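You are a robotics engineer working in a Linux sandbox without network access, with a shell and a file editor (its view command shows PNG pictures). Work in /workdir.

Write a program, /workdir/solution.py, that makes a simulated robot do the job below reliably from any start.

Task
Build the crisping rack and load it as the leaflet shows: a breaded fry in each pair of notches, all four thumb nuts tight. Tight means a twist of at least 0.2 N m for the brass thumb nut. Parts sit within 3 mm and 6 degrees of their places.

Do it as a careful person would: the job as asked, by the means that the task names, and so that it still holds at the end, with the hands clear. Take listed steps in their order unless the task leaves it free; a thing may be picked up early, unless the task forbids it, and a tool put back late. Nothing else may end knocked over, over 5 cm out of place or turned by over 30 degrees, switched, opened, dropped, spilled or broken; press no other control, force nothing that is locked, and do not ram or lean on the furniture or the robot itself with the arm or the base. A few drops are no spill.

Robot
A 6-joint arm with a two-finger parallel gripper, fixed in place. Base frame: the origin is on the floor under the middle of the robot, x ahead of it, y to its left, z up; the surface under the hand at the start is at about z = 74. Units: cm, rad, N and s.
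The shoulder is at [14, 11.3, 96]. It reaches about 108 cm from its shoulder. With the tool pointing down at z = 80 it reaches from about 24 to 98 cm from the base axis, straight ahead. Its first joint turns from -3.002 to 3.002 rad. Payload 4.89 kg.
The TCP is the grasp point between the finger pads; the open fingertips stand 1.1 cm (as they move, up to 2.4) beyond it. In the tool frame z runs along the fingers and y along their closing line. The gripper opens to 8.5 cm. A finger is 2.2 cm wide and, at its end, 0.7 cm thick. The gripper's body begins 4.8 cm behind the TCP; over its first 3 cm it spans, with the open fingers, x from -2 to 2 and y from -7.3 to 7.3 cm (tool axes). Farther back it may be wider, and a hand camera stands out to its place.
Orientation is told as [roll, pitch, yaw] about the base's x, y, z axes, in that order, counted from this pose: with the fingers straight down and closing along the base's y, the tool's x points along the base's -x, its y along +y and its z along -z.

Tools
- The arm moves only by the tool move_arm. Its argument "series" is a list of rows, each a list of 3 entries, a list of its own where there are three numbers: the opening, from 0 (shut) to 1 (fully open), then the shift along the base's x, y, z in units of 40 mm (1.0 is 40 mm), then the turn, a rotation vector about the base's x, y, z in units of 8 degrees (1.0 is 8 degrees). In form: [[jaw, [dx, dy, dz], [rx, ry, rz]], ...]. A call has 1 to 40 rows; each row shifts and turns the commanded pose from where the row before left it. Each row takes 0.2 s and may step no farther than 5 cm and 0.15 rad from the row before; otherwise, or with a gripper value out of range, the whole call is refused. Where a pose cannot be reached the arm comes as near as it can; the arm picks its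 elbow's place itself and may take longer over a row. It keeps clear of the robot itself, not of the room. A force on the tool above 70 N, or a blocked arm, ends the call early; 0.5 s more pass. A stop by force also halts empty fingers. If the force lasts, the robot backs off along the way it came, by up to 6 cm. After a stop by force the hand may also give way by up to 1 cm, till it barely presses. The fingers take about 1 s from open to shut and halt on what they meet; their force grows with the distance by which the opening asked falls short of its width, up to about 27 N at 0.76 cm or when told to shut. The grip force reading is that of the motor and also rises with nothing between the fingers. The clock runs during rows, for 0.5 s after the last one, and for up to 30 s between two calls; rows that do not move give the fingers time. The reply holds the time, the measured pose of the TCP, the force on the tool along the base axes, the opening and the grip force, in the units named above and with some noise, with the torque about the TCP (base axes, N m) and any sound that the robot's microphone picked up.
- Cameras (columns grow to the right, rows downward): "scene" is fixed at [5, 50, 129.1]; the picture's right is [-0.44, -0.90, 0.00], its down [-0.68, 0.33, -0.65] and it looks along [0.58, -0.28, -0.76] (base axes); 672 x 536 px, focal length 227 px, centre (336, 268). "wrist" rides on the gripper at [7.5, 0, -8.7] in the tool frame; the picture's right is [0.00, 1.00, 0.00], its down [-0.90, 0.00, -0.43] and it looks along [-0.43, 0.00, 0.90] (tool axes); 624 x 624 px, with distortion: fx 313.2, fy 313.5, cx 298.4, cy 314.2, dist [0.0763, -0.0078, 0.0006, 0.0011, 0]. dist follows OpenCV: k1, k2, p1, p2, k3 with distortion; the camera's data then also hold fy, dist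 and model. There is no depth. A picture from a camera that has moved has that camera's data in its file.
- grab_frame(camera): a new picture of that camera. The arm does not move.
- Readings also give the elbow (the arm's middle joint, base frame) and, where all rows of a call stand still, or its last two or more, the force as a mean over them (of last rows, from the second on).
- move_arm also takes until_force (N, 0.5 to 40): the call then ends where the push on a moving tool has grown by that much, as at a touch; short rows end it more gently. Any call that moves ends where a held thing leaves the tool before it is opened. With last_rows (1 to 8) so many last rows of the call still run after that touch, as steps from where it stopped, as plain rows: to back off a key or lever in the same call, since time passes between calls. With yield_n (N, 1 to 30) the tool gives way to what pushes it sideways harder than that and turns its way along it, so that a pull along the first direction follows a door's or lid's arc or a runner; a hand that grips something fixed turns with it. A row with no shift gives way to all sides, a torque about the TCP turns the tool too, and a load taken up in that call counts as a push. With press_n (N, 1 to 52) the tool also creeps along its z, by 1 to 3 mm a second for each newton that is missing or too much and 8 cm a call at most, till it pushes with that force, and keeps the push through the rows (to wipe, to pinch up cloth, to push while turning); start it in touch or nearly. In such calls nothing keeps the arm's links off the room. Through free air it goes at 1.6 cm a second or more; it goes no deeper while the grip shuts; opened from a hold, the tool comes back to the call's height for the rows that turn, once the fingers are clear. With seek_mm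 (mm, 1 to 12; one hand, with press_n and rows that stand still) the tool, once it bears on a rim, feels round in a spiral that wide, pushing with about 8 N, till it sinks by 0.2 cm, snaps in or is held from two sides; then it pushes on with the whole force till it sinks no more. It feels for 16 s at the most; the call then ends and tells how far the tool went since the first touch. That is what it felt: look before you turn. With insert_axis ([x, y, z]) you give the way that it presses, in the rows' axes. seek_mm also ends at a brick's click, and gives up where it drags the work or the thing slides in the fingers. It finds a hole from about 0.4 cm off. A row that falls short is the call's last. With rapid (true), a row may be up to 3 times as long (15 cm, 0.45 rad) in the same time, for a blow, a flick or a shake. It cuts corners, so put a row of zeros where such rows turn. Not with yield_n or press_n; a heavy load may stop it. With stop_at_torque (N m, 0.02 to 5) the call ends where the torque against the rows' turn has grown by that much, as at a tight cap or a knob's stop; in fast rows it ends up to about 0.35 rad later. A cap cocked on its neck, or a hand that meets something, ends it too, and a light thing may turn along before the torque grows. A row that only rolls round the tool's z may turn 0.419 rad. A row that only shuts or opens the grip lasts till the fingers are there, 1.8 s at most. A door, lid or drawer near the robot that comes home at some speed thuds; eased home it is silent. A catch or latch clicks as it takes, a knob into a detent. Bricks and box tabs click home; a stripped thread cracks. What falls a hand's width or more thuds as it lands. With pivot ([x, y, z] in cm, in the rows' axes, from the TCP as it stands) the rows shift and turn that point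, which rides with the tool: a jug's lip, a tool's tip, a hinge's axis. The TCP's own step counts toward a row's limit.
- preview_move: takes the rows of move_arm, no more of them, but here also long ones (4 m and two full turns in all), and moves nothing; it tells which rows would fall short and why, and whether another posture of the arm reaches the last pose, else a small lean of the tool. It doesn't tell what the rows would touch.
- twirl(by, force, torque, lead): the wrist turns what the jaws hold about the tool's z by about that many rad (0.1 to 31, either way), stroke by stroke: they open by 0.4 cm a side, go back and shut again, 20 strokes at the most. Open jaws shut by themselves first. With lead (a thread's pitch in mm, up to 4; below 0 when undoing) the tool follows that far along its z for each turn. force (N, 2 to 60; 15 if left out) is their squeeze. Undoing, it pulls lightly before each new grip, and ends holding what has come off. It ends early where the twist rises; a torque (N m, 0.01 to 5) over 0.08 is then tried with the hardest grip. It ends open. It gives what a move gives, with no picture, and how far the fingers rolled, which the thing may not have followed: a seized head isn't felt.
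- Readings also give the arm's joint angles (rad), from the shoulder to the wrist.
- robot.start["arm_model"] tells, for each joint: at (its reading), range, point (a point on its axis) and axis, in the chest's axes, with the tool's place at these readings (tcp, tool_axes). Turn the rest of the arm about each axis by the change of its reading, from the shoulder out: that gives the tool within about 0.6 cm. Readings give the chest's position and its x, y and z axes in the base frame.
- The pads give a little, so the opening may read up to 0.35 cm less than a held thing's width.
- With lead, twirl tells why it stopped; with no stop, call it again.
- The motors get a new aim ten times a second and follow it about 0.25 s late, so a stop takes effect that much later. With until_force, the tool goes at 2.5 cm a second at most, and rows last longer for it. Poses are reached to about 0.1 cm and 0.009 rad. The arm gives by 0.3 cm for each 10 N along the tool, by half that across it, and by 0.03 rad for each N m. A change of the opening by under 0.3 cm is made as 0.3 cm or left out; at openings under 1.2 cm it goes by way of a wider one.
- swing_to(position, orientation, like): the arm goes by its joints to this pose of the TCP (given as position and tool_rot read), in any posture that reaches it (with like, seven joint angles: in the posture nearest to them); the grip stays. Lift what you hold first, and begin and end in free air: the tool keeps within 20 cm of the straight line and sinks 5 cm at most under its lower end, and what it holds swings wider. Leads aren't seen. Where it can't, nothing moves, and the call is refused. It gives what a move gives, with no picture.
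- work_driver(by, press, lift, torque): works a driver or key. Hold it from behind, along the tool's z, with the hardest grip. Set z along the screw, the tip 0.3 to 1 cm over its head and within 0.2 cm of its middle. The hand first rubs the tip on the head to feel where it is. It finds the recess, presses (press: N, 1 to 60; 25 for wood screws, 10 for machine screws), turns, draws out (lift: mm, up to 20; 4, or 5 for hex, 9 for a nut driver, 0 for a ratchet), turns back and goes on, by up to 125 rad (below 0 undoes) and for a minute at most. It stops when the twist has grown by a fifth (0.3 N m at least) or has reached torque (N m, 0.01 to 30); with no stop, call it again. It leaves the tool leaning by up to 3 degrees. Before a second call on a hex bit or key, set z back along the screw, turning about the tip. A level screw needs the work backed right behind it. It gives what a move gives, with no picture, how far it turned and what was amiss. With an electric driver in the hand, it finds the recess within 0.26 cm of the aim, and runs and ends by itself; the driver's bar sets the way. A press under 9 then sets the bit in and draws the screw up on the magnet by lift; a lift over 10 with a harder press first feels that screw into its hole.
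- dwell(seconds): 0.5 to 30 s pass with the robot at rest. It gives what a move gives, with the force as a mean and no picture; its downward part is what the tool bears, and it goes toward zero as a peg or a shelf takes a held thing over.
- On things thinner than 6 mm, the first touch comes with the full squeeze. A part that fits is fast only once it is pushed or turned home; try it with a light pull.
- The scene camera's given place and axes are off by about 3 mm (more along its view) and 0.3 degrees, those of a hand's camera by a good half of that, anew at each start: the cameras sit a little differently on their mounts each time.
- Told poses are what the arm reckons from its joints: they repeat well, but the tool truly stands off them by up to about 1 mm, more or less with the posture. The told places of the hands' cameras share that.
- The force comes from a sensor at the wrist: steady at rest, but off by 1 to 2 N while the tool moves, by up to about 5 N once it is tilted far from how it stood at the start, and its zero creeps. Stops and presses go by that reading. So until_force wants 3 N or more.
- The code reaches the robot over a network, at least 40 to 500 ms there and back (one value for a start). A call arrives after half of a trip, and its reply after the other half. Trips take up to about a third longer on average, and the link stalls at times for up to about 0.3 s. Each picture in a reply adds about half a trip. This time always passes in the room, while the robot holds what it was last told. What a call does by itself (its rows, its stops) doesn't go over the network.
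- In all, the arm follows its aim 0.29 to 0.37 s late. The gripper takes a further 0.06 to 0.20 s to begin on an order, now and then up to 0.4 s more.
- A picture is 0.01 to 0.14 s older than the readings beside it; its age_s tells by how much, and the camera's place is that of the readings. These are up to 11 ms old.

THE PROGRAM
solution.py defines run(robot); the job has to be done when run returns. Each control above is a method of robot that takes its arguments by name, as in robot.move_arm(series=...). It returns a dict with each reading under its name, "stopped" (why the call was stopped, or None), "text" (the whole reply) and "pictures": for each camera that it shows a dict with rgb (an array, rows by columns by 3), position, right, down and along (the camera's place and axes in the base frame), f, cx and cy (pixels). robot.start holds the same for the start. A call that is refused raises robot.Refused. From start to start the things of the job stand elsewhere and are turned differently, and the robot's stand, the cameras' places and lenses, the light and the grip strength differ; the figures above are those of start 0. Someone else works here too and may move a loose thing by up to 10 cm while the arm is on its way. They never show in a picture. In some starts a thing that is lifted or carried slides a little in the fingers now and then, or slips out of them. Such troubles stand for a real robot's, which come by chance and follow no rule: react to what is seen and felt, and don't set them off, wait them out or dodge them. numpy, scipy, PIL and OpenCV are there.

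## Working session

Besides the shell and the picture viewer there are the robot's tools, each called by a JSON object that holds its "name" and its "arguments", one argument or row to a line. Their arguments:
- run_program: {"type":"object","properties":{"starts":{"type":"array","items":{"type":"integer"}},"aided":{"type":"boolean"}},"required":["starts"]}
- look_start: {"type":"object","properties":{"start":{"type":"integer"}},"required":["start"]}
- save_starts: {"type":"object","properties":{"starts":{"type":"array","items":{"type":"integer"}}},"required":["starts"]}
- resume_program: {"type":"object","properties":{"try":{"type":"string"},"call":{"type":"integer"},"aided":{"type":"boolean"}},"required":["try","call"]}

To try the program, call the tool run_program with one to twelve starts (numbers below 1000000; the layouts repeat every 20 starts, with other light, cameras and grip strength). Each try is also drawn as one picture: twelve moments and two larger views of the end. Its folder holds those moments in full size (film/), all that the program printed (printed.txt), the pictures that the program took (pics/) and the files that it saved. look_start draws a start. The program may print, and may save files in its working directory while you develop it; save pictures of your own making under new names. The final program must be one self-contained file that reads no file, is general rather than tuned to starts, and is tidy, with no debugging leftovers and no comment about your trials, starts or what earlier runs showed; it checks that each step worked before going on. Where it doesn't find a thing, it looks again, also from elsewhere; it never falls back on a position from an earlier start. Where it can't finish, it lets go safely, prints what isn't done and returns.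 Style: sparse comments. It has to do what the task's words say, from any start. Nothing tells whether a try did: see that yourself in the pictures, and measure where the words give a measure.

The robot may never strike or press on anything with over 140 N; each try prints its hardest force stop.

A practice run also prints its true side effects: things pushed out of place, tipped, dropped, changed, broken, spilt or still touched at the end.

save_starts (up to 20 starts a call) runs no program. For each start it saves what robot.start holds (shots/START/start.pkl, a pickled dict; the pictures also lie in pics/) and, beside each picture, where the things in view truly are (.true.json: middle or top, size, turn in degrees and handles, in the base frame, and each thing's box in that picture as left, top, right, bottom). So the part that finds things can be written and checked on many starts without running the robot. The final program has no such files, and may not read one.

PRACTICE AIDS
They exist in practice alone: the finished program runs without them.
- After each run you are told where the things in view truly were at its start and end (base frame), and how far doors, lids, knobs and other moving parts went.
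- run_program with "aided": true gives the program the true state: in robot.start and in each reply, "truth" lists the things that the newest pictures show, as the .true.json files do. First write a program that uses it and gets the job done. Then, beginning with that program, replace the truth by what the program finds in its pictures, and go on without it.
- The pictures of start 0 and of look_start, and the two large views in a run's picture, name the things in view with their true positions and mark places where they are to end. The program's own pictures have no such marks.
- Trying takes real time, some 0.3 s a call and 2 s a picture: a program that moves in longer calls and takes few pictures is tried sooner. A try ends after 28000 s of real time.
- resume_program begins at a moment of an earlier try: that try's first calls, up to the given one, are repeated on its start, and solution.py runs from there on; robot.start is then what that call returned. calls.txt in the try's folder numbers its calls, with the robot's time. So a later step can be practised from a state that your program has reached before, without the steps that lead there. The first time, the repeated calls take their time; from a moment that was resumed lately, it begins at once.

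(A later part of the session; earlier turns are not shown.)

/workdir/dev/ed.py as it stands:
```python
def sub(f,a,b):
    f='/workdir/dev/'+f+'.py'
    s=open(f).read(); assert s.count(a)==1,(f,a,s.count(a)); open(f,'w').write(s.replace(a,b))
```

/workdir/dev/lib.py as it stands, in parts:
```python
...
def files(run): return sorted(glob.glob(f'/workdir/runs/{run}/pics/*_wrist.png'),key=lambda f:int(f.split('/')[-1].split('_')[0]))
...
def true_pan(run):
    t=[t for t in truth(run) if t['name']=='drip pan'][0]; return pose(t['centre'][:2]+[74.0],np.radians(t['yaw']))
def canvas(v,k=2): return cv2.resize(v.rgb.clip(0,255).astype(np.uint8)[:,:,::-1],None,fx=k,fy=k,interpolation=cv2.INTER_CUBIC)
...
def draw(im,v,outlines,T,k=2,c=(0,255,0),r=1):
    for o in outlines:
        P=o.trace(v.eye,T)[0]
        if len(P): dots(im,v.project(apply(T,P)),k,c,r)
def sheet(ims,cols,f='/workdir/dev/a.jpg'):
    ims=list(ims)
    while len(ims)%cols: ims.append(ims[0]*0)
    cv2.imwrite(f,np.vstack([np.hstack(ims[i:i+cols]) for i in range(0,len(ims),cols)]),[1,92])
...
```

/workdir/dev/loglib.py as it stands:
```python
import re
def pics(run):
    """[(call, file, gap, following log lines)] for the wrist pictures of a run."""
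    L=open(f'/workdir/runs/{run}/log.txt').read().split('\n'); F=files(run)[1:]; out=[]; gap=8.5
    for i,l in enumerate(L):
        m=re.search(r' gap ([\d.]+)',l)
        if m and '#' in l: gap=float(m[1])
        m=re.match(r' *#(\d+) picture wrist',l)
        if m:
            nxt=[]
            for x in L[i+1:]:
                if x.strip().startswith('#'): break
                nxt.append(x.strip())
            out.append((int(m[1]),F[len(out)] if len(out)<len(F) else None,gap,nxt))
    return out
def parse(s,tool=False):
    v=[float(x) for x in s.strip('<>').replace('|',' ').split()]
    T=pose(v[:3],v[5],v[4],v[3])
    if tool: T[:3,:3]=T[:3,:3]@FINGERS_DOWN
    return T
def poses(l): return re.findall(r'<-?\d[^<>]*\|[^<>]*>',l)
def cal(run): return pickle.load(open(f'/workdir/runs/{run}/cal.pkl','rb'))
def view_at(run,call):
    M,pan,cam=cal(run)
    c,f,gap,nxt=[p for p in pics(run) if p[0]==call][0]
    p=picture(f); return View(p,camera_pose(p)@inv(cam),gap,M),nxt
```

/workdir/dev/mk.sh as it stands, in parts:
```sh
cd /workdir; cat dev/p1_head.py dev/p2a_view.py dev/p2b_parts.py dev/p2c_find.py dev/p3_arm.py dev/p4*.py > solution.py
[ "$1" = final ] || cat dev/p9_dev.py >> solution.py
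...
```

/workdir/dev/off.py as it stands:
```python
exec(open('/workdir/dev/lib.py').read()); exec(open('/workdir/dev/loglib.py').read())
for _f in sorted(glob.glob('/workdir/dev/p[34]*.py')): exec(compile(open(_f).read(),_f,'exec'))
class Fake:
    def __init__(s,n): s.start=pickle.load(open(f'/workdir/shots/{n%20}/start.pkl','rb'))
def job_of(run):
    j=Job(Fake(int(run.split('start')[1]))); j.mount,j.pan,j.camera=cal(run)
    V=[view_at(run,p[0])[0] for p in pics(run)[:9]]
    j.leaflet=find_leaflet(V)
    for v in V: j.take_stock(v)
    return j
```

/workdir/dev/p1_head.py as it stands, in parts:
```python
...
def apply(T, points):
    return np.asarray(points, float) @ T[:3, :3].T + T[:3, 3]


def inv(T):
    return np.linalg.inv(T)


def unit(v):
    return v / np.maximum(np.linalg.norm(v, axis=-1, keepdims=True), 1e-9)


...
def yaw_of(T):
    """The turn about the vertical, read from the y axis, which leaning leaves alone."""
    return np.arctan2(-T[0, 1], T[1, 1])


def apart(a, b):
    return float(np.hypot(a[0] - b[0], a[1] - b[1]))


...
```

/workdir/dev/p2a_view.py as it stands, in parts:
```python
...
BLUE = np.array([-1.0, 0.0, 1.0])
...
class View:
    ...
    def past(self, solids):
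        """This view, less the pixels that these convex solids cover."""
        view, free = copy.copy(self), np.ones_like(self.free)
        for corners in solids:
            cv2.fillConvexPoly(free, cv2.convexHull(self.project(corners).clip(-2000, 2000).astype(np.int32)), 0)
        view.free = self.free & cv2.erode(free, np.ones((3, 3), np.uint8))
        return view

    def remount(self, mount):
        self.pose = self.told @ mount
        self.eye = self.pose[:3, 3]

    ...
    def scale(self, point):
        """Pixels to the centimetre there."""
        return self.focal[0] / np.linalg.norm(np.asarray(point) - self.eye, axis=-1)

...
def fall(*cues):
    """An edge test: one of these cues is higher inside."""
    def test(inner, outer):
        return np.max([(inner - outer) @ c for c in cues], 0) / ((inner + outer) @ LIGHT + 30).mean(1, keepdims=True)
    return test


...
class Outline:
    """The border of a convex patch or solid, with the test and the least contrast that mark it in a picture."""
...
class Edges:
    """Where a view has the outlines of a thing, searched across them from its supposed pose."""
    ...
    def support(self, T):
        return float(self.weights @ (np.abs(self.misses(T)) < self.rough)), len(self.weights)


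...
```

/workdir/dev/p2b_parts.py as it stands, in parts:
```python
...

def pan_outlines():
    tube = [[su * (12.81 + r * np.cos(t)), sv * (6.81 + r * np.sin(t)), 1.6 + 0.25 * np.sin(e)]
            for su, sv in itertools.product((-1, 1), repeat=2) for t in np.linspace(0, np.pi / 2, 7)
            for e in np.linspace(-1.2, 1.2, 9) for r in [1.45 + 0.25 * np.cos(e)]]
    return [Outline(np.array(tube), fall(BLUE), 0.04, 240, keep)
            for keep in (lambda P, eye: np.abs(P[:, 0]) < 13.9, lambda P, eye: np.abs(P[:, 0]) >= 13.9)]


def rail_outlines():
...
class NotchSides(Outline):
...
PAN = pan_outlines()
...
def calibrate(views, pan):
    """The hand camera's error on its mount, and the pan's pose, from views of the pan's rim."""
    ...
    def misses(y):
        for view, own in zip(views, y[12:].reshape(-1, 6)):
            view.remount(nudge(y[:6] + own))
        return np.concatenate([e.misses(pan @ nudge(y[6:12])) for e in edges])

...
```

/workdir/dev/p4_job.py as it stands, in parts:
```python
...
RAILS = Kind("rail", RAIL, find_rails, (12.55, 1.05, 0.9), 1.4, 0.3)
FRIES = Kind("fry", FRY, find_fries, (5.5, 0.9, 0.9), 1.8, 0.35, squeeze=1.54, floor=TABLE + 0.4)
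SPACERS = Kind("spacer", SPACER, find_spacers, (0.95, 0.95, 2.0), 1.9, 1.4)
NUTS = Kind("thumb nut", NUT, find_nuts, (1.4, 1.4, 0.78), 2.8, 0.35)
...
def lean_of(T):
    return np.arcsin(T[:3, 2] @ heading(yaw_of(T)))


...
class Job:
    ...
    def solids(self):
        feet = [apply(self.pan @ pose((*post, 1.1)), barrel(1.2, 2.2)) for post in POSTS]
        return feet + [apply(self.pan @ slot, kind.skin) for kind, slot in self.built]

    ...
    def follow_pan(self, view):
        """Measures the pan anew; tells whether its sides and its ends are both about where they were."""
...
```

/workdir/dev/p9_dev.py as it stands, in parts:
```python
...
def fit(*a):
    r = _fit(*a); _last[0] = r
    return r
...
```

View /workdir/dev/a.jpg

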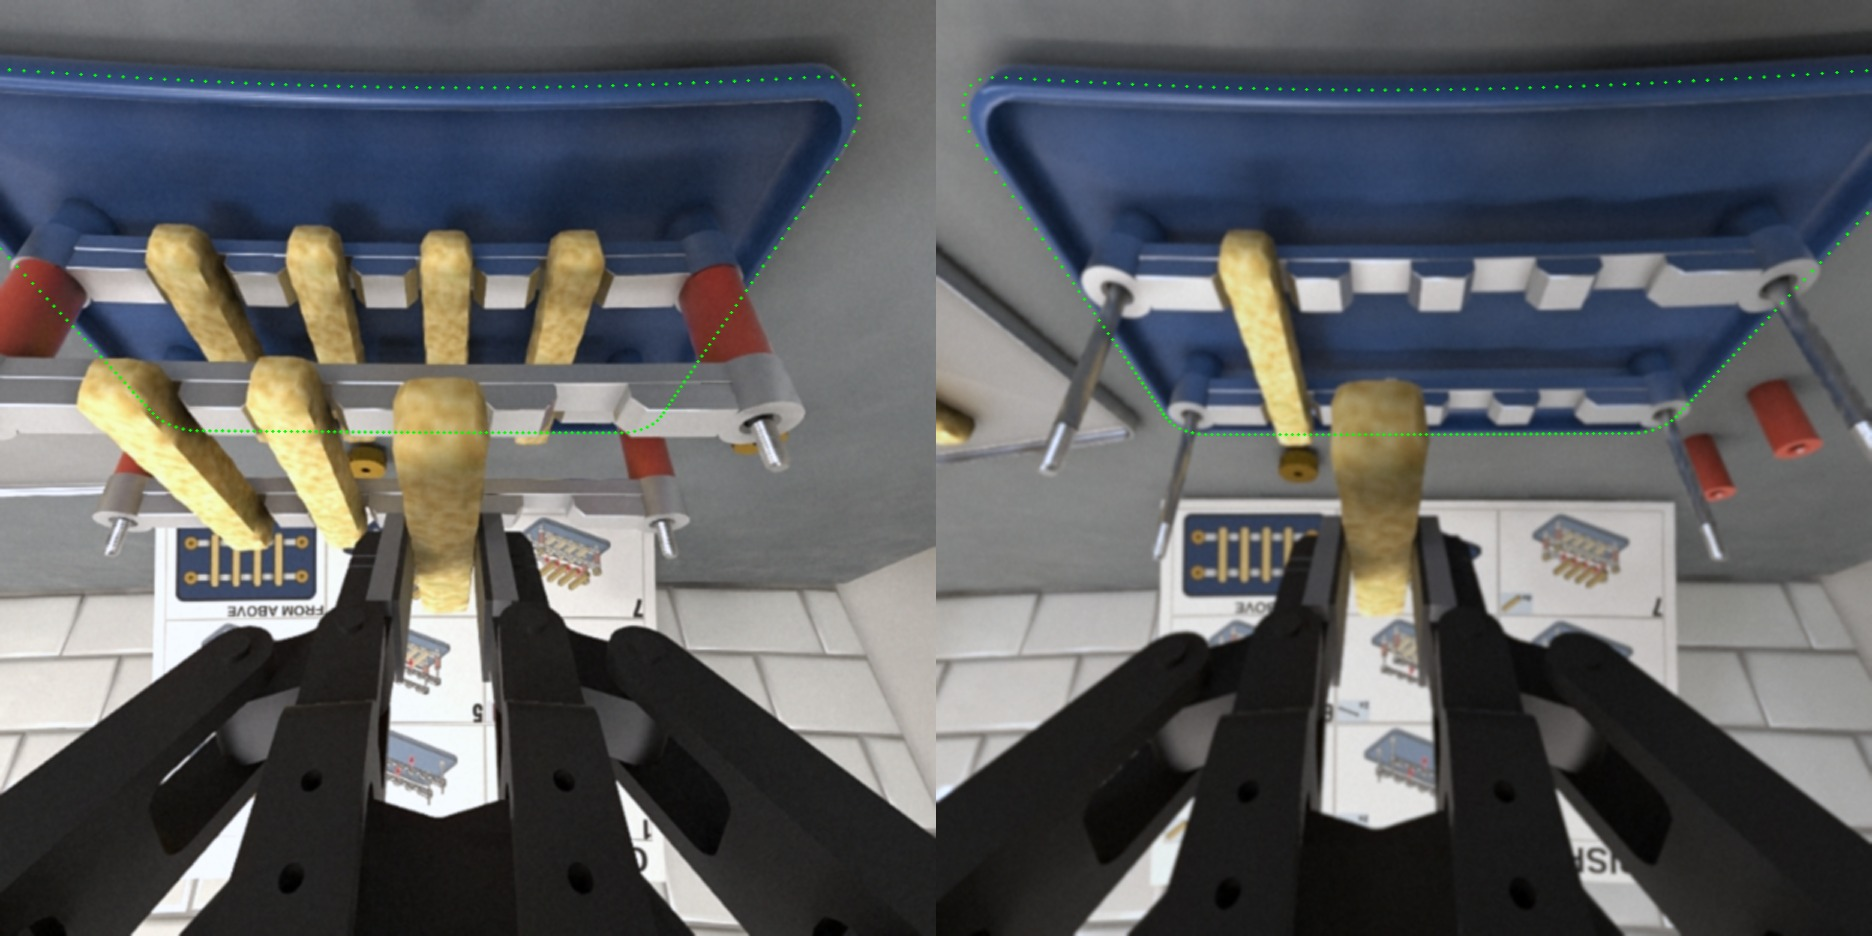

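```bash
cd /workdir; cat > dev/t41.py <<'E'
exec(open('/workdir/dev/off.py').read())
def outl(d,zb,r0=None):
    tube = [[su * (12.81 + r * np.cos(t)), sv * (6.81 + r * np.sin(t)), z]
            for su, sv in itertools.product((-1, 1), repeat=2) for t in np.linspace(0, np.pi / 2, 7)
            for r,z in [(1.45 + 0.25 * np.cos(e),1.6 + 0.25 * np.sin(e)) for e in np.linspace(-1.2, 1.2, 9)]+[(d,zb)]]
    return [Outline(np.array(tube), fall(BLUE), 0.04, 240, keep)
            for keep in (lambda P, eye: np.abs(P[:, 0]) < 13.9, lambda P, eye: np.abs(P[:, 0]) >= 13.9)]
data=[]
for run in ('031_start201','031_start15','031_start103','031_start207','031_start208','031_start4'):
    M,pan,cam=cal(run); n=0
    for c,f,gap,nxt in pics(run):
        if nxt and 'see_held' in nxt[0] and f:
            P=poses(nxt[0]); held=parse(P[0],True)
            v=view_at(run,c)[0]
            lean=lean_of(v.tool)
            if lean>0.25 and n<5:
                n+=1
                data.append((run,c,v.past([apply(parse(P[1]),FRIES.skin)]),pan,lean))
print(len(data))
for zb in (0,0.3):
  for d in (0.9,1.1,1.2,1.3,1.4,1.5,1.6):
    O=outl(d,zb); R=[]
    for run,c,v,pan,lean in data:
        T,s,seen=fit([v],O,pan,[0.3,0.3,0,0,0,0.02],0.6)
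        D=inv(pan)@T; R.append((s,np.hypot(*D[:2,3]),abs(yaw_of(D))))
    print(zb,d,np.mean(R,0),np.min(R,0)[0],np.max(R,0)[1])
E
python3 dev/t41.py
```

```text
19
0 0.9 [0.482 0.06  0.006] 0.2402433639302127 0.10651061824293169
0 1.1 [0.483 0.061 0.006] 0.24730799789534869 0.11809425259575755
0 1.2 [0.5   0.095 0.004] 0.2559012570067434 0.21337927254882166
0 1.3 [0.54  0.11  0.003] 0.371259394478113 0.17829181820213158
0 1.4 [0.681 0.053 0.001] 0.427201793736528 0.09562699189280968
0 1.5 [0.702 0.07  0.001] 0.4448743806548327 0.11885461510555635
0 1.6 [0.628 0.162 0.001] 0.3359080669140205 0.2129342434354549
0.3 0.9 [0.482 0.06  0.006] 0.2402433639302127 0.10651061824293169
0.3 1.1 [0.482 0.06  0.006] 0.2402433639302127 0.10651061824293169
0.3 1.2 [0.484 0.063 0.006] 0.2422511441237206 0.11712001222200448
0.3 1.3 [0.483 0.087 0.005] 0.2424890808090163 0.22140140752755524
0.3 1.4 [0.539 0.11  0.002] 0.37471328605653126 0.16986755076303553
0.3 1.5 [0.686 0.055 0.001] 0.4203448871129033 0.10385931185424208
0.3 1.6 [0.706 0.065 0.001] 0.4379277732489195 0.10683200205669427
```

```bash
cd /workdir; python3 - <<'E'
exec(open('/workdir/dev/ed.py').read())
sub('p2b_parts','''    tube = [[su * (12.81 + r * np.cos(t)), sv * (6.81 + r * np.sin(t)), 1.6 + 0.25 * np.sin(e)]
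            for su, sv in itertools.product((-1, 1), repeat=2) for t in np.linspace(0, np.pi / 2, 7)
            for e in np.linspace(-1.2, 1.2, 9) for r in [1.45 + 0.25 * np.cos(e)]]
    return [Outline(np.array(tube), fall(BLUE), 0.04, 240, keep)''','''    profile = [(1.45, 0.0)] + [(1.45 + 0.25 * np.cos(e), 1.6 + 0.25 * np.sin(e)) for e in np.linspace(-1.2, 1.2, 9)]
    wall = [[su * (12.81 + r * np.cos(t)), sv * (6.81 + r * np.sin(t)), z] for r, z in profile
            for su, sv in itertools.product((-1, 1), repeat=2) for t in np.linspace(0, np.pi / 2, 7)]
    return [Outline(np.array(wall), fall(BLUE), 0.04, 240, keep)''')
E
cat > dev/t41.py <<'E'
exec(open('/workdir/dev/off.py').read())
ims=[]
for run,call in (('031_start201',229),('031_start103',197)):
    v,nxt=view_at(run,call); M,pan,cam=cal(run)
    im=canvas(v,1.5); draw(im,v,PAN,pan,1.5,(0,255,0))
    ims.append(im[:560])
sheet(ims,2)
for run in ('031_start201','031_start15','031_start103','031_start207','031_start208','031_start4'):
    M,pan,cam=cal(run)
    V=[view_at(run,p[0])[0] for p in pics(run)[:9]]
    M2,pan2,ok=calibrate(V,pan)
    tp=true_pan(run)
    print(run,ok,'mount',M[:3,3],M2[:3,3],'pan err',(pan-tp)[:2,3],(pan2-tp)[:2,3])
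E
python3 dev/t41.py
```

```text
Traceback (most recent call last):
  File "/workdir/dev/t41.py", line 12, in <module>
    tp=true_pan(run)
  File "<string>", line 15, in true_pan
  File "<string>", line 13, in truth
FileNotFoundError: [Errno 2] No such file or directory: '/workdir/runs/031_start201/truth.json'
```

View /workdir/dev/a.jpg

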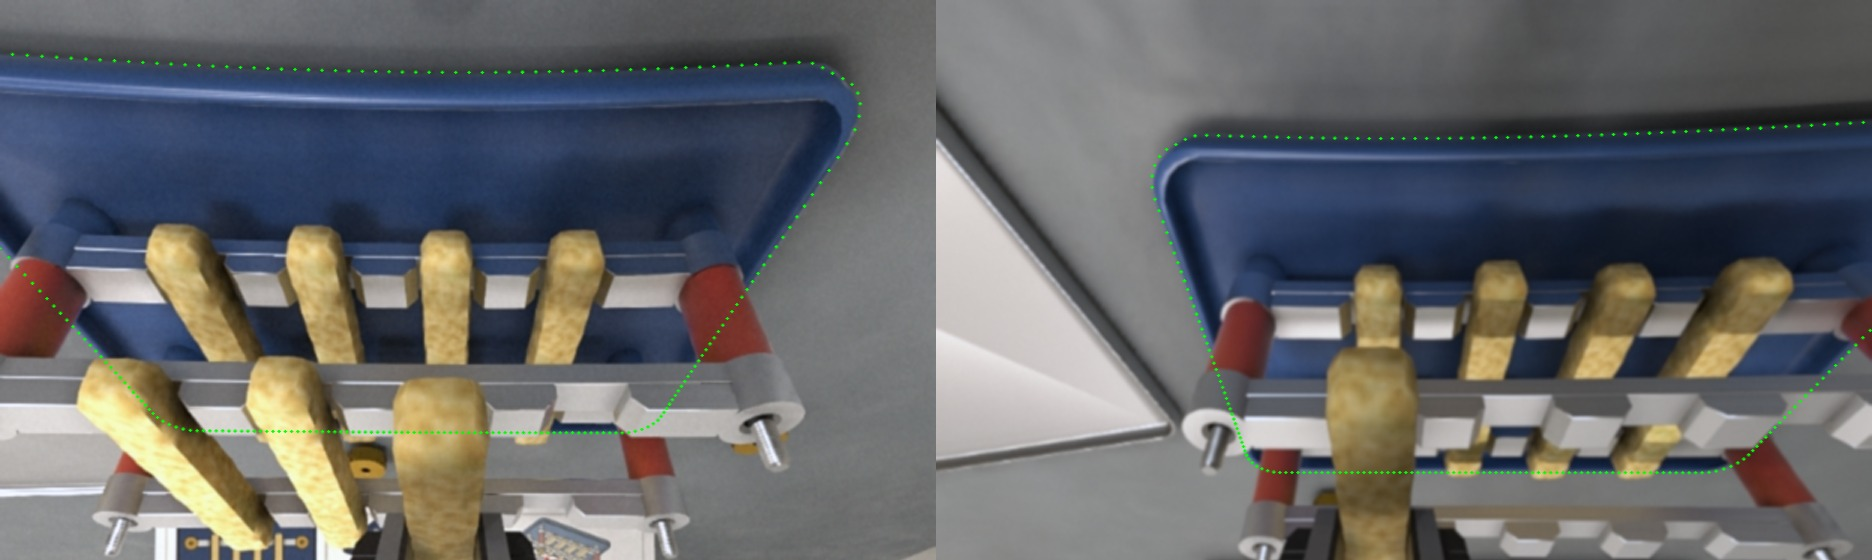

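```bash
cd /workdir; ls runs/031_start201 runs/025_start201 2>/dev/null | head -20; cat > dev/t42.py <<'E'
exec(open('/workdir/dev/off.py').read())
def outl(d,zb):
    tube = [[su * (12.81 + r * np.cos(t)), sv * (6.81 + r * np.sin(t)), z]
            for su, sv in itertools.product((-1, 1), repeat=2) for t in np.linspace(0, np.pi / 2, 7)
            for r,z in [(1.45 + 0.25 * np.cos(e),1.6 + 0.25 * np.sin(e)) for e in np.linspace(-1.2, 1.2, 9)]+[(d,zb)]]
    return [Outline(np.array(tube), fall(BLUE), 0.04, 240, keep)
            for keep in (lambda P, eye: np.abs(P[:, 0]) < 13.9, lambda P, eye: np.abs(P[:, 0]) >= 13.9)]
runs=[r.split('/')[-1] for r in sorted(glob.glob('/workdir/runs/031_*')+glob.glob('/workdir/runs/025_*'))]
D={}
for run in runs:
    M,pan,cam=cal(run); D[run]=([view_at(run,p[0])[0] for p in pics(run)[:9]],M,pan)
for d,zb in ((0.5,0),(1.35,0),(1.4,0),(1.45,0),(1.5,0),(1.5,0.3),(1.55,0.3)):
    PAN=outl(d,zb); R=[]
    for run,(V,M,pan) in D.items():
        M2,pan2,ok=calibrate(V,pan); R.append([ok,*(M2-M)[:3,3],*(inv(pan)@pan2)[:2,3]])
    print(d,zb,np.mean(R,0),np.std(R,0),np.min(R,0)[0])
E
python3 dev/t42.py
```

```text
runs/025_start201:
cal.pkl
calls.txt
film
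film.png
log.txt
pics
printed.txt
solution.py

runs/031_start201:
cal.pkl
calls.txt
film
film.png
log.txt
pics
printed.txt
solution.py
0.5 0 [ 0.96  -0.001 -0.001 -0.     0.    -0.   ] [0.015 0.001 0.001 0.    0.    0.   ] 0.9437786984074397
1.35 0 [ 0.969 -0.032 -0.054 -0.007 -0.009 -0.008] [0.018 0.019 0.037 0.008 0.007 0.005] 0.9314478086825405
1.4 0 [ 0.963 -0.043 -0.071 -0.01  -0.01  -0.012] [0.018 0.017 0.043 0.01  0.009 0.005] 0.9294518161451254
1.45 0 [ 0.956 -0.049 -0.088 -0.013 -0.01  -0.016] [0.02  0.021 0.043 0.012 0.01  0.006] 0.9218474224300686
1.5 0 [ 0.942 -0.044 -0.096 -0.017 -0.009 -0.021] [0.026 0.03  0.038 0.012 0.011 0.006] 0.9072504405873444
1.5 0.3 [ 0.965 -0.034 -0.075 -0.01  -0.01  -0.013] [0.017 0.019 0.046 0.012 0.009 0.006] 0.9285779192787842
1.55 0.3 [ 0.958 -0.039 -0.098 -0.016 -0.011 -0.019] [0.019 0.028 0.048 0.012 0.011 0.006] 0.9234519295346817
```

```bash
cd /workdir; cat > dev/t42.py <<'E'
exec(open('/workdir/dev/off.py').read())
def outl(d,zb,lim=None):
    tube = [[su * (12.81 + r * np.cos(t)), sv * (6.81 + r * np.sin(t)), z]
            for su, sv in itertools.product((-1, 1), repeat=2) for t in np.linspace(0, np.pi / 2, 7)
            for r,z in [(1.45 + 0.25 * np.cos(e),1.6 + 0.25 * np.sin(e)) for e in np.linspace(-1.2, 1.2, 9)]+[(d,zb)]]
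    return [Outline(np.array(tube), fall(BLUE), 0.04, 240, (lambda P,eye,keep=keep: keep(P,eye)&(obl(P,eye)<lim)) if lim else keep)
            for keep in (lambda P, eye: np.abs(P[:, 0]) < 13.9, lambda P, eye: np.abs(P[:, 0]) >= 13.9)]
def obl(P,eye):
    n=unit(P[:,:2]-P[:,:2].clip((-12.81,-6.81),(12.81,6.81)))
    return ((eye[:2]-P[:,:2])*n).sum(1)/(eye[2]-P[:,2])
seen={}
for r in sorted(glob.glob('/workdir/runs/0[23]*')):
    run=r.split('/')[-1]
    if os.path.exists(r+'/cal.pkl') and int(run[:3])>=24 and len(files(run))>10: seen[run.split('start')[1]]=run
runs=list(seen.values()); print(len(runs))
D={}
for run in runs:
    M,pan,cam=cal(run); D[run]=([view_at(run,p[0])[0] for p in pics(run)[:9]],M,pan)
def vec(M): return np.r_[M[:3,3],Rotation.from_matrix(M[:3,:3]).as_rotvec()*100]
pickle.dump(runs,open('/tmp/runs.pkl','wb'))
for d,zb,lim in ((0.5,0,None),(1.35,0,None),(1.45,0,None),(0.5,0,0.1),(0.5,0,0.2)):
    PAN=outl(d,zb,lim); R=[]; res=[]
    for run,(V,M,pan) in D.items():
        M2,pan2,ok=calibrate(V,pan); R.append([ok,*vec(M2)])
        if lim==0.1:
            for v in V:
                e=Edges(v,outl(0.5,0),pan2,6); w=e.weights>0.5
                eye=apply(inv(pan2),v.eye)
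                res.append(np.c_[obl(e.points,eye),-e.misses(pan2),-e.misses(pan2)/v.scale(apply(pan2,e.points))][w])
    print(d,zb,lim,np.mean(R,0),np.std(R,0),np.min(R,0)[0])
    if res:
        res=np.concatenate(res)
        for a in np.arange(-0.8,0.9,0.1):
            m=(res[:,0]>a)&(res[:,0]<a+0.1)
            if m.sum()>10: print('  %.1f'%a,m.sum(),np.percentile(res[m,1],[10,50,90]),np.percentile(res[m,2],[10,50,90]))
E
python3 dev/t42.py
```

```text
30
0.5 0 None [ 0.964  0.056  0.038  0.092  0.046  0.02  -0.092] [0.016 0.098 0.097 0.196 0.157 0.186 0.151] 0.9246619538082598
1.35 0 None [ 0.97   0.019 -0.021  0.083 -0.103  0.115 -0.078] [0.017 0.104 0.103 0.194 0.155 0.177 0.152] 0.9203871732408386
1.45 0 None [ 0.955  0.016 -0.05   0.077 -0.184  0.119 -0.054] [0.021 0.1   0.103 0.193 0.161 0.183 0.158] 0.9161637737757178
0.5 0 0.1 [ 0.984  0.039  0.005  0.079 -0.044  0.04  -0.092] [0.003 0.099 0.099 0.196 0.151 0.178 0.15 ] 0.9769784730115372
  -0.8 877 [-0.296 -0.023  0.093] [-0.035 -0.004  0.014]
  -0.7 3505 [-0.198 -0.002  0.164] [-0.023 -0.     0.019]
  -0.6 6978 [-0.16   0.01   0.165] [-0.021  0.001  0.024]
  -0.5 3343 [-0.231  0.057  0.266] [-0.03   0.007  0.032]
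  -0.4 9164 [-0.156  0.016  0.148] [-0.021  0.002  0.02 ]
  -0.3 5733 [-0.32   0.033  0.181] [-0.041  0.004  0.023]
  -0.2 6633 [-0.147  0.041  0.177] [-0.018  0.005  0.023]
  -0.1 7156 [-0.14   0.002  0.12 ] [-0.016  0.     0.015]
  -0.0 1001 [-0.281  0.014  0.201] [-0.041  0.002  0.029]
  0.1 2984 [-0.187  0.329  0.739] [-0.026  0.049  0.107]
  0.2 1955 [-0.411  0.209  0.924] [-0.058  0.029  0.135]
  0.3 1730 [-0.66   0.404  1.524] [-0.092  0.059  0.215]
  0.4 1300 [-0.114  1.607  2.626] [-0.016  0.234  0.393]
  0.5 140 [-0.524  3.083  3.428] [-0.084  0.466  0.541]
0.5 0 0.2 [ 0.985  0.037  0.013  0.084 -0.021  0.054 -0.101] [0.003 0.1   0.099 0.195 0.152 0.178 0.15 ] 0.9770244151948209
```

```bash
cd /workdir; python3 - <<'E'
exec(open('/workdir/dev/ed.py').read())
sub('p2b_parts','''def pan_outlines():
    profile = [(1.45, 0.0)] + [(1.45 + 0.25 * np.cos(e), 1.6 + 0.25 * np.sin(e)) for e in np.linspace(-1.2, 1.2, 9)]
''','''def pan_outlines():
    """The pan's sides and its ends. The foot of its wall is a sharp edge only from well outside."""
    def sharp(axis, half):
        return lambda P, eye: (((np.abs(P[:, 0]) < 13.9) == axis)
                               & ((P[:, 2] > 1.3) | (abs(eye[axis]) - half > 0.55 * eye[2])))

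    profile = [(1.43, 0.0)] + [(1.45 + 0.25 * np.cos(e), 1.6 + 0.25 * np.sin(e)) for e in np.linspace(-1.2, 1.2, 9)]
''')
sub('p2b_parts','''    return [Outline(np.array(wall), fall(BLUE), 0.04, 240, keep)
            for keep in (lambda P, eye: np.abs(P[:, 0]) < 13.9, lambda P, eye: np.abs(P[:, 0]) >= 13.9)]''','''    return [Outline(np.array(wall), fall(BLUE), 0.04, 240, keep) for keep in (sharp(1, 8.3), sharp(0, 14.3))]''')
E
cat > dev/t43.py <<'E'
exec(open('/workdir/dev/off.py').read())
# replay follow_pan over recorded runs with a fresh calibration
def vec(M): return np.r_[M[:3,3],Rotation.from_matrix(M[:3,:3]).as_rotvec()*100]
for run in sys.argv[1:]:
    M,pan,cam=cal(run)
    V=[view_at(run,p[0])[0] for p in pics(run)[:9]]
    M2,pan2,ok=calibrate(V,pan)
    j=Job(Fake(int(run.split('start')[1]))); j.mount,j.camera=M2,cam
    L=open(f'/workdir/runs/{run}/log.txt').read().split('\n')
    order=[]; builtat={}; j.built=[]; cur=None; stack=[]
    for l in L:
        m=re.match(r' *#(\d+) picture wrist',l)
        if m: builtat[int(m[1])]=list(j.built)
        m=re.match(r' *> fill (\w+)',l)
        if m: cur={'rail':RAILS,'fry':FRIES,'spacer':SPACERS,'thumb':NUTS}[m[1]]
        if l.strip().startswith('< fill') and poses(l): j.built.append((cur,parse(poses(l)[0])))
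    R=[]
    for c,f,gap,nxt in pics(run):
        fp=[l for l in nxt if 'follow_pan' in l]
        if not fp or not f: continue
        v=view_at(run,c)[0]; v.remount(M2); j.built=builtat[c]; j.kind=None
        if 'see_held' in nxt[0]:
            j.held=parse(poses(nxt[0])[0],True); n=len(j.built)
            j.kind=RAILS if n in (0,1,10,11) else SPACERS if 6<=n<10 else NUTS if (12<=n<16 and run[:3]!='031') else FRIES
        old=parse(poses(fp[0])[0])
        j.pan=pan2 if apart(old[:3,3],pan2[:3,3])<0.3 else old
        start=j.pan
        ok=j.follow_pan(v); D=inv(start)@j.pan; D0=inv(pan)@old
        R.append((round(lean_of(v.tool),1),ok,'True' in fp[0],*D[:2,3],yaw_of(D)*10,*D0[:2,3],yaw_of(D0)*10))
    R=np.array(R,float)
    print(run,'agree %.3f'%ok)
    for l in np.unique(R[:,0]):
        m=R[:,0]==l; print('  lean',l,m.sum(),'ok',R[m,1].sum(),'was',R[m,2].sum(),'rms',np.sqrt((R[m,3:]**2).mean(0)),'max',np.abs(R[m,3:6]).max(0))
E
python3 dev/t43.py 031_start201 031_start15 031_start103 031_start207 031_start208 031_start4
```

```text
031_start201 agree 0.000
  lean -0.0 31 ok 29.0 was 31.0 rms [0.024 0.023 0.009 0.029 0.028 0.009] max [0.092 0.042 0.028]
  lean 0.3 1 ok 1.0 was 1.0 rms [0.005 0.072 0.016 0.016 0.157 0.013] max [0.005 0.072 0.016]
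  lean 0.4 1 ok 1.0 was 1.0 rms [0.005 0.092 0.006 0.004 0.042 0.047] max [0.005 0.092 0.006]
  lean 0.5 1 ok 1.0 was 1.0 rms [0.01  0.073 0.014 0.002 0.021 0.017] max [0.01  0.073 0.014]
  lean 0.6 65 ok 1.0 was 1.0 rms [0.002 0.006 0.001 0.017 0.025 0.007] max [0.012 0.051 0.006]
031_start15 agree 1.000
  lean 0.0 9 ok 7.0 was 9.0 rms [0.024 0.03  0.009 0.035 0.039 0.011] max [0.044 0.057 0.021]
  lean 0.5 1 ok 1.0 was 1.0 rms [0.037 0.045 0.013 0.046 0.025 0.025] max [0.037 0.045 0.013]
  lean 0.6 65 ok 65.0 was 60.0 rms [0.045 0.038 0.01  0.049 0.05  0.041] max [0.066 0.085 0.025]
031_start103 agree 1.000
  lean -0.0 29 ok 27.0 was 29.0 rms [0.026 0.015 0.007 0.033 0.02  0.009] max [0.065 0.029 0.014]
  lean 0.4 55 ok 55.0 was 54.0 rms [0.023 0.02  0.033 0.038 0.131 0.134] max [0.047 0.051 0.046]
  lean 0.5 8 ok 8.0 was 8.0 rms [0.028 0.022 0.033 0.034 0.11  0.124] max [0.056 0.037 0.043]
  lean 0.6 1 ok 1.0 was 1.0 rms [0.019 0.037 0.003 0.005 0.037 0.037] max [0.019 0.037 0.003]
031_start207 agree 1.000
  lean 0.0 34 ok 32.0 was 34.0 rms [0.022 0.016 0.009 0.024 0.039 0.01 ] max [0.054 0.03  0.027]
  lean 0.1 1 ok 1.0 was 1.0 rms [0.009 0.007 0.003 0.012 0.009 0.025] max [0.009 0.007 0.003]
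  lean 0.2 1 ok 1.0 was 1.0 rms [0.009 0.024 0.001 0.019 0.016 0.035] max [0.009 0.024 0.001]
  lean 0.3 1 ok 1.0 was 1.0 rms [0.006 0.054 0.023 0.012 0.023 0.015] max [0.006 0.054 0.023]
  lean 0.4 2 ok 1.0 was 2.0 rms [0.049 0.002 0.004 0.031 0.037 0.015] max [0.069 0.003 0.006]
  lean 0.5 1 ok 1.0 was 1.0 rms [0.018 0.014 0.042 0.012 0.076 0.055] max [0.018 0.014 0.042]
  lean 0.6 2 ok 1.0 was 2.0 rms [0.022 0.023 0.002 0.05  0.098 0.031] max [0.032 0.033 0.003]
031_start208 agree 1.000
  lean -0.9 1 ok 1.0 was 1.0 rms [0.024 0.025 0.001 0.012 0.012 0.001] max [0.024 0.025 0.001]
  lean 0.0 35 ok 35.0 was 35.0 rms [0.022 0.019 0.011 0.032 0.027 0.012] max [0.05  0.038 0.035]
  lean 0.3 1 ok 1.0 was 1.0 rms [0.004 0.07  0.013 0.002 0.012 0.029] max [0.004 0.07  0.013]
  lean 0.5 2 ok 2.0 was 2.0 rms [0.003 0.039 0.018 0.017 0.027 0.047] max [0.004 0.056 0.021]
  lean 0.6 3 ok 1.0 was 2.0 rms [0.009 0.008 0.    0.022 0.035 0.038] max [0.015 0.013 0.001]
031_start4 agree 1.000
  lean 0.0 34 ok 32.0 was 34.0 rms [0.02  0.022 0.008 0.028 0.04  0.007] max [0.051 0.052 0.026]
  lean 0.3 1 ok 1.0 was 1.0 rms [0.036 0.054 0.024 0.021 0.061 0.032] max [0.036 0.054 0.024]
  lean 0.4 2 ok 2.0 was 2.0 rms [0.023 0.021 0.023 0.011 0.047 0.03 ] max [0.029 0.029 0.03 ]
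  lean 0.5 1 ok 0.0 was 1.0 rms [0.    0.    0.    0.005 0.015 0.032] max [0. 0. 0.]
  lean 0.6 2 ok 1.0 was 2.0 rms [0.005 0.036 0.004 0.024 0.099 0.017] max [0.008 0.051 0.006]
```

```bash
cd /workdir; python3 - <<'E'
s=open('/workdir/dev/t43.py').read()
s=s.replace("        R.append(","""        if not ok and nfail<5:
            nfail+=1
            w=v.past(j.solids()+([apply(v.tool@j.held,j.kind.skin)] if j.kind else []))
            T=fit([w],PAN,start,[0.3,0.3,0,0,0,0.02],0.6)[0]
            print('   fail',c,len(j.built),j.kind and j.kind.name,[np.round(Edges(w,[o],T,2).support(T)) for o in PAN],apply(inv(T),w.eye),(inv(start)@T)[:2,3])
            im=canvas(w,1); im[w.free==0]//=2; draw(im,w,PAN,T,1); ims.append(im)
        R.append(""").replace("    R=[]\n","    R=[]; nfail=0\n").replace("M2,pan2,ok=","M2,pan2,agree=").replace("%ok)","%agree)").replace("for run in sys.argv[1:]:","ims=[]\nfor run in sys.argv[1:]:")
s+="if ims: sheet(ims[:9],3)\n"
open('/workdir/dev/t43.py','w').write(s)
E
python3 dev/t43.py 031_start201 031_start4
```

```text
   fail 27 0 None [array([125., 128.]), array([ 2., 10.])] [ 7.339 -3.707 23.781] [-0.077 -0.034]
   fail 40 1 None [array([123., 124.]), array([ 2., 10.])] [ 7.344  3.426 23.7  ] [-0.093 -0.009]
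   fail 229 14 fry [array([2., 3.]), array([19., 19.])] [ 2.288 15.32  18.231] [-0.016 -0.107]
   fail 234 14 fry [array([2., 3.]), array([20., 20.])] [ 2.383 15.366 18.34 ] [-0.004 -0.094]
   fail 239 14 fry [array([2., 3.]), array([20., 20.])] [ 2.349 15.391 18.351] [ 0.014 -0.103]
031_start201 agree 0.983
  lean -0.0 31 ok 29.0 was 31.0 rms [0.024 0.023 0.009 0.029 0.028 0.009] max [0.092 0.042 0.028]
  lean 0.3 1 ok 1.0 was 1.0 rms [0.005 0.072 0.016 0.016 0.157 0.013] max [0.005 0.072 0.016]
  lean 0.4 1 ok 1.0 was 1.0 rms [0.005 0.092 0.006 0.004 0.042 0.047] max [0.005 0.092 0.006]
  lean 0.5 1 ok 1.0 was 1.0 rms [0.01  0.073 0.014 0.002 0.021 0.017] max [0.01  0.073 0.014]
  lean 0.6 65 ok 1.0 was 1.0 rms [0.002 0.006 0.001 0.017 0.025 0.007] max [0.012 0.051 0.006]
   fail 27 0 None [array([126., 127.]), array([ 4., 15.])] [ 7.355 -3.554 23.696] [-0.024 -0.033]
   fail 40 1 None [array([123., 124.]), array([ 3., 12.])] [ 7.39   3.492 23.726] [-0.041 -0.045]
   fail 234 14 None [array([3., 3.]), array([20., 20.])] [ 2.343 15.175 18.302] [ 0.023 -0.079]
   fail 250 15 None [array([18., 24.]), array([22., 22.])] [ 6.604 14.458 19.775] [-0.026 -0.002]
031_start4 agree 0.984
  lean 0.0 34 ok 32.0 was 34.0 rms [0.02  0.022 0.008 0.028 0.04  0.007] max [0.051 0.052 0.026]
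  lean 0.3 1 ok 1.0 was 1.0 rms [0.036 0.054 0.024 0.021 0.061 0.032] max [0.036 0.054 0.024]
  lean 0.4 2 ok 2.0 was 2.0 rms [0.023 0.021 0.023 0.011 0.047 0.03 ] max [0.029 0.029 0.03 ]
  lean 0.5 1 ok 0.0 was 1.0 rms [0.    0.    0.    0.005 0.015 0.032] max [0. 0. 0.]
  lean 0.6 2 ok 1.0 was 2.0 rms [0.005 0.036 0.004 0.024 0.099 0.017] max [0.008 0.051 0.006]
```

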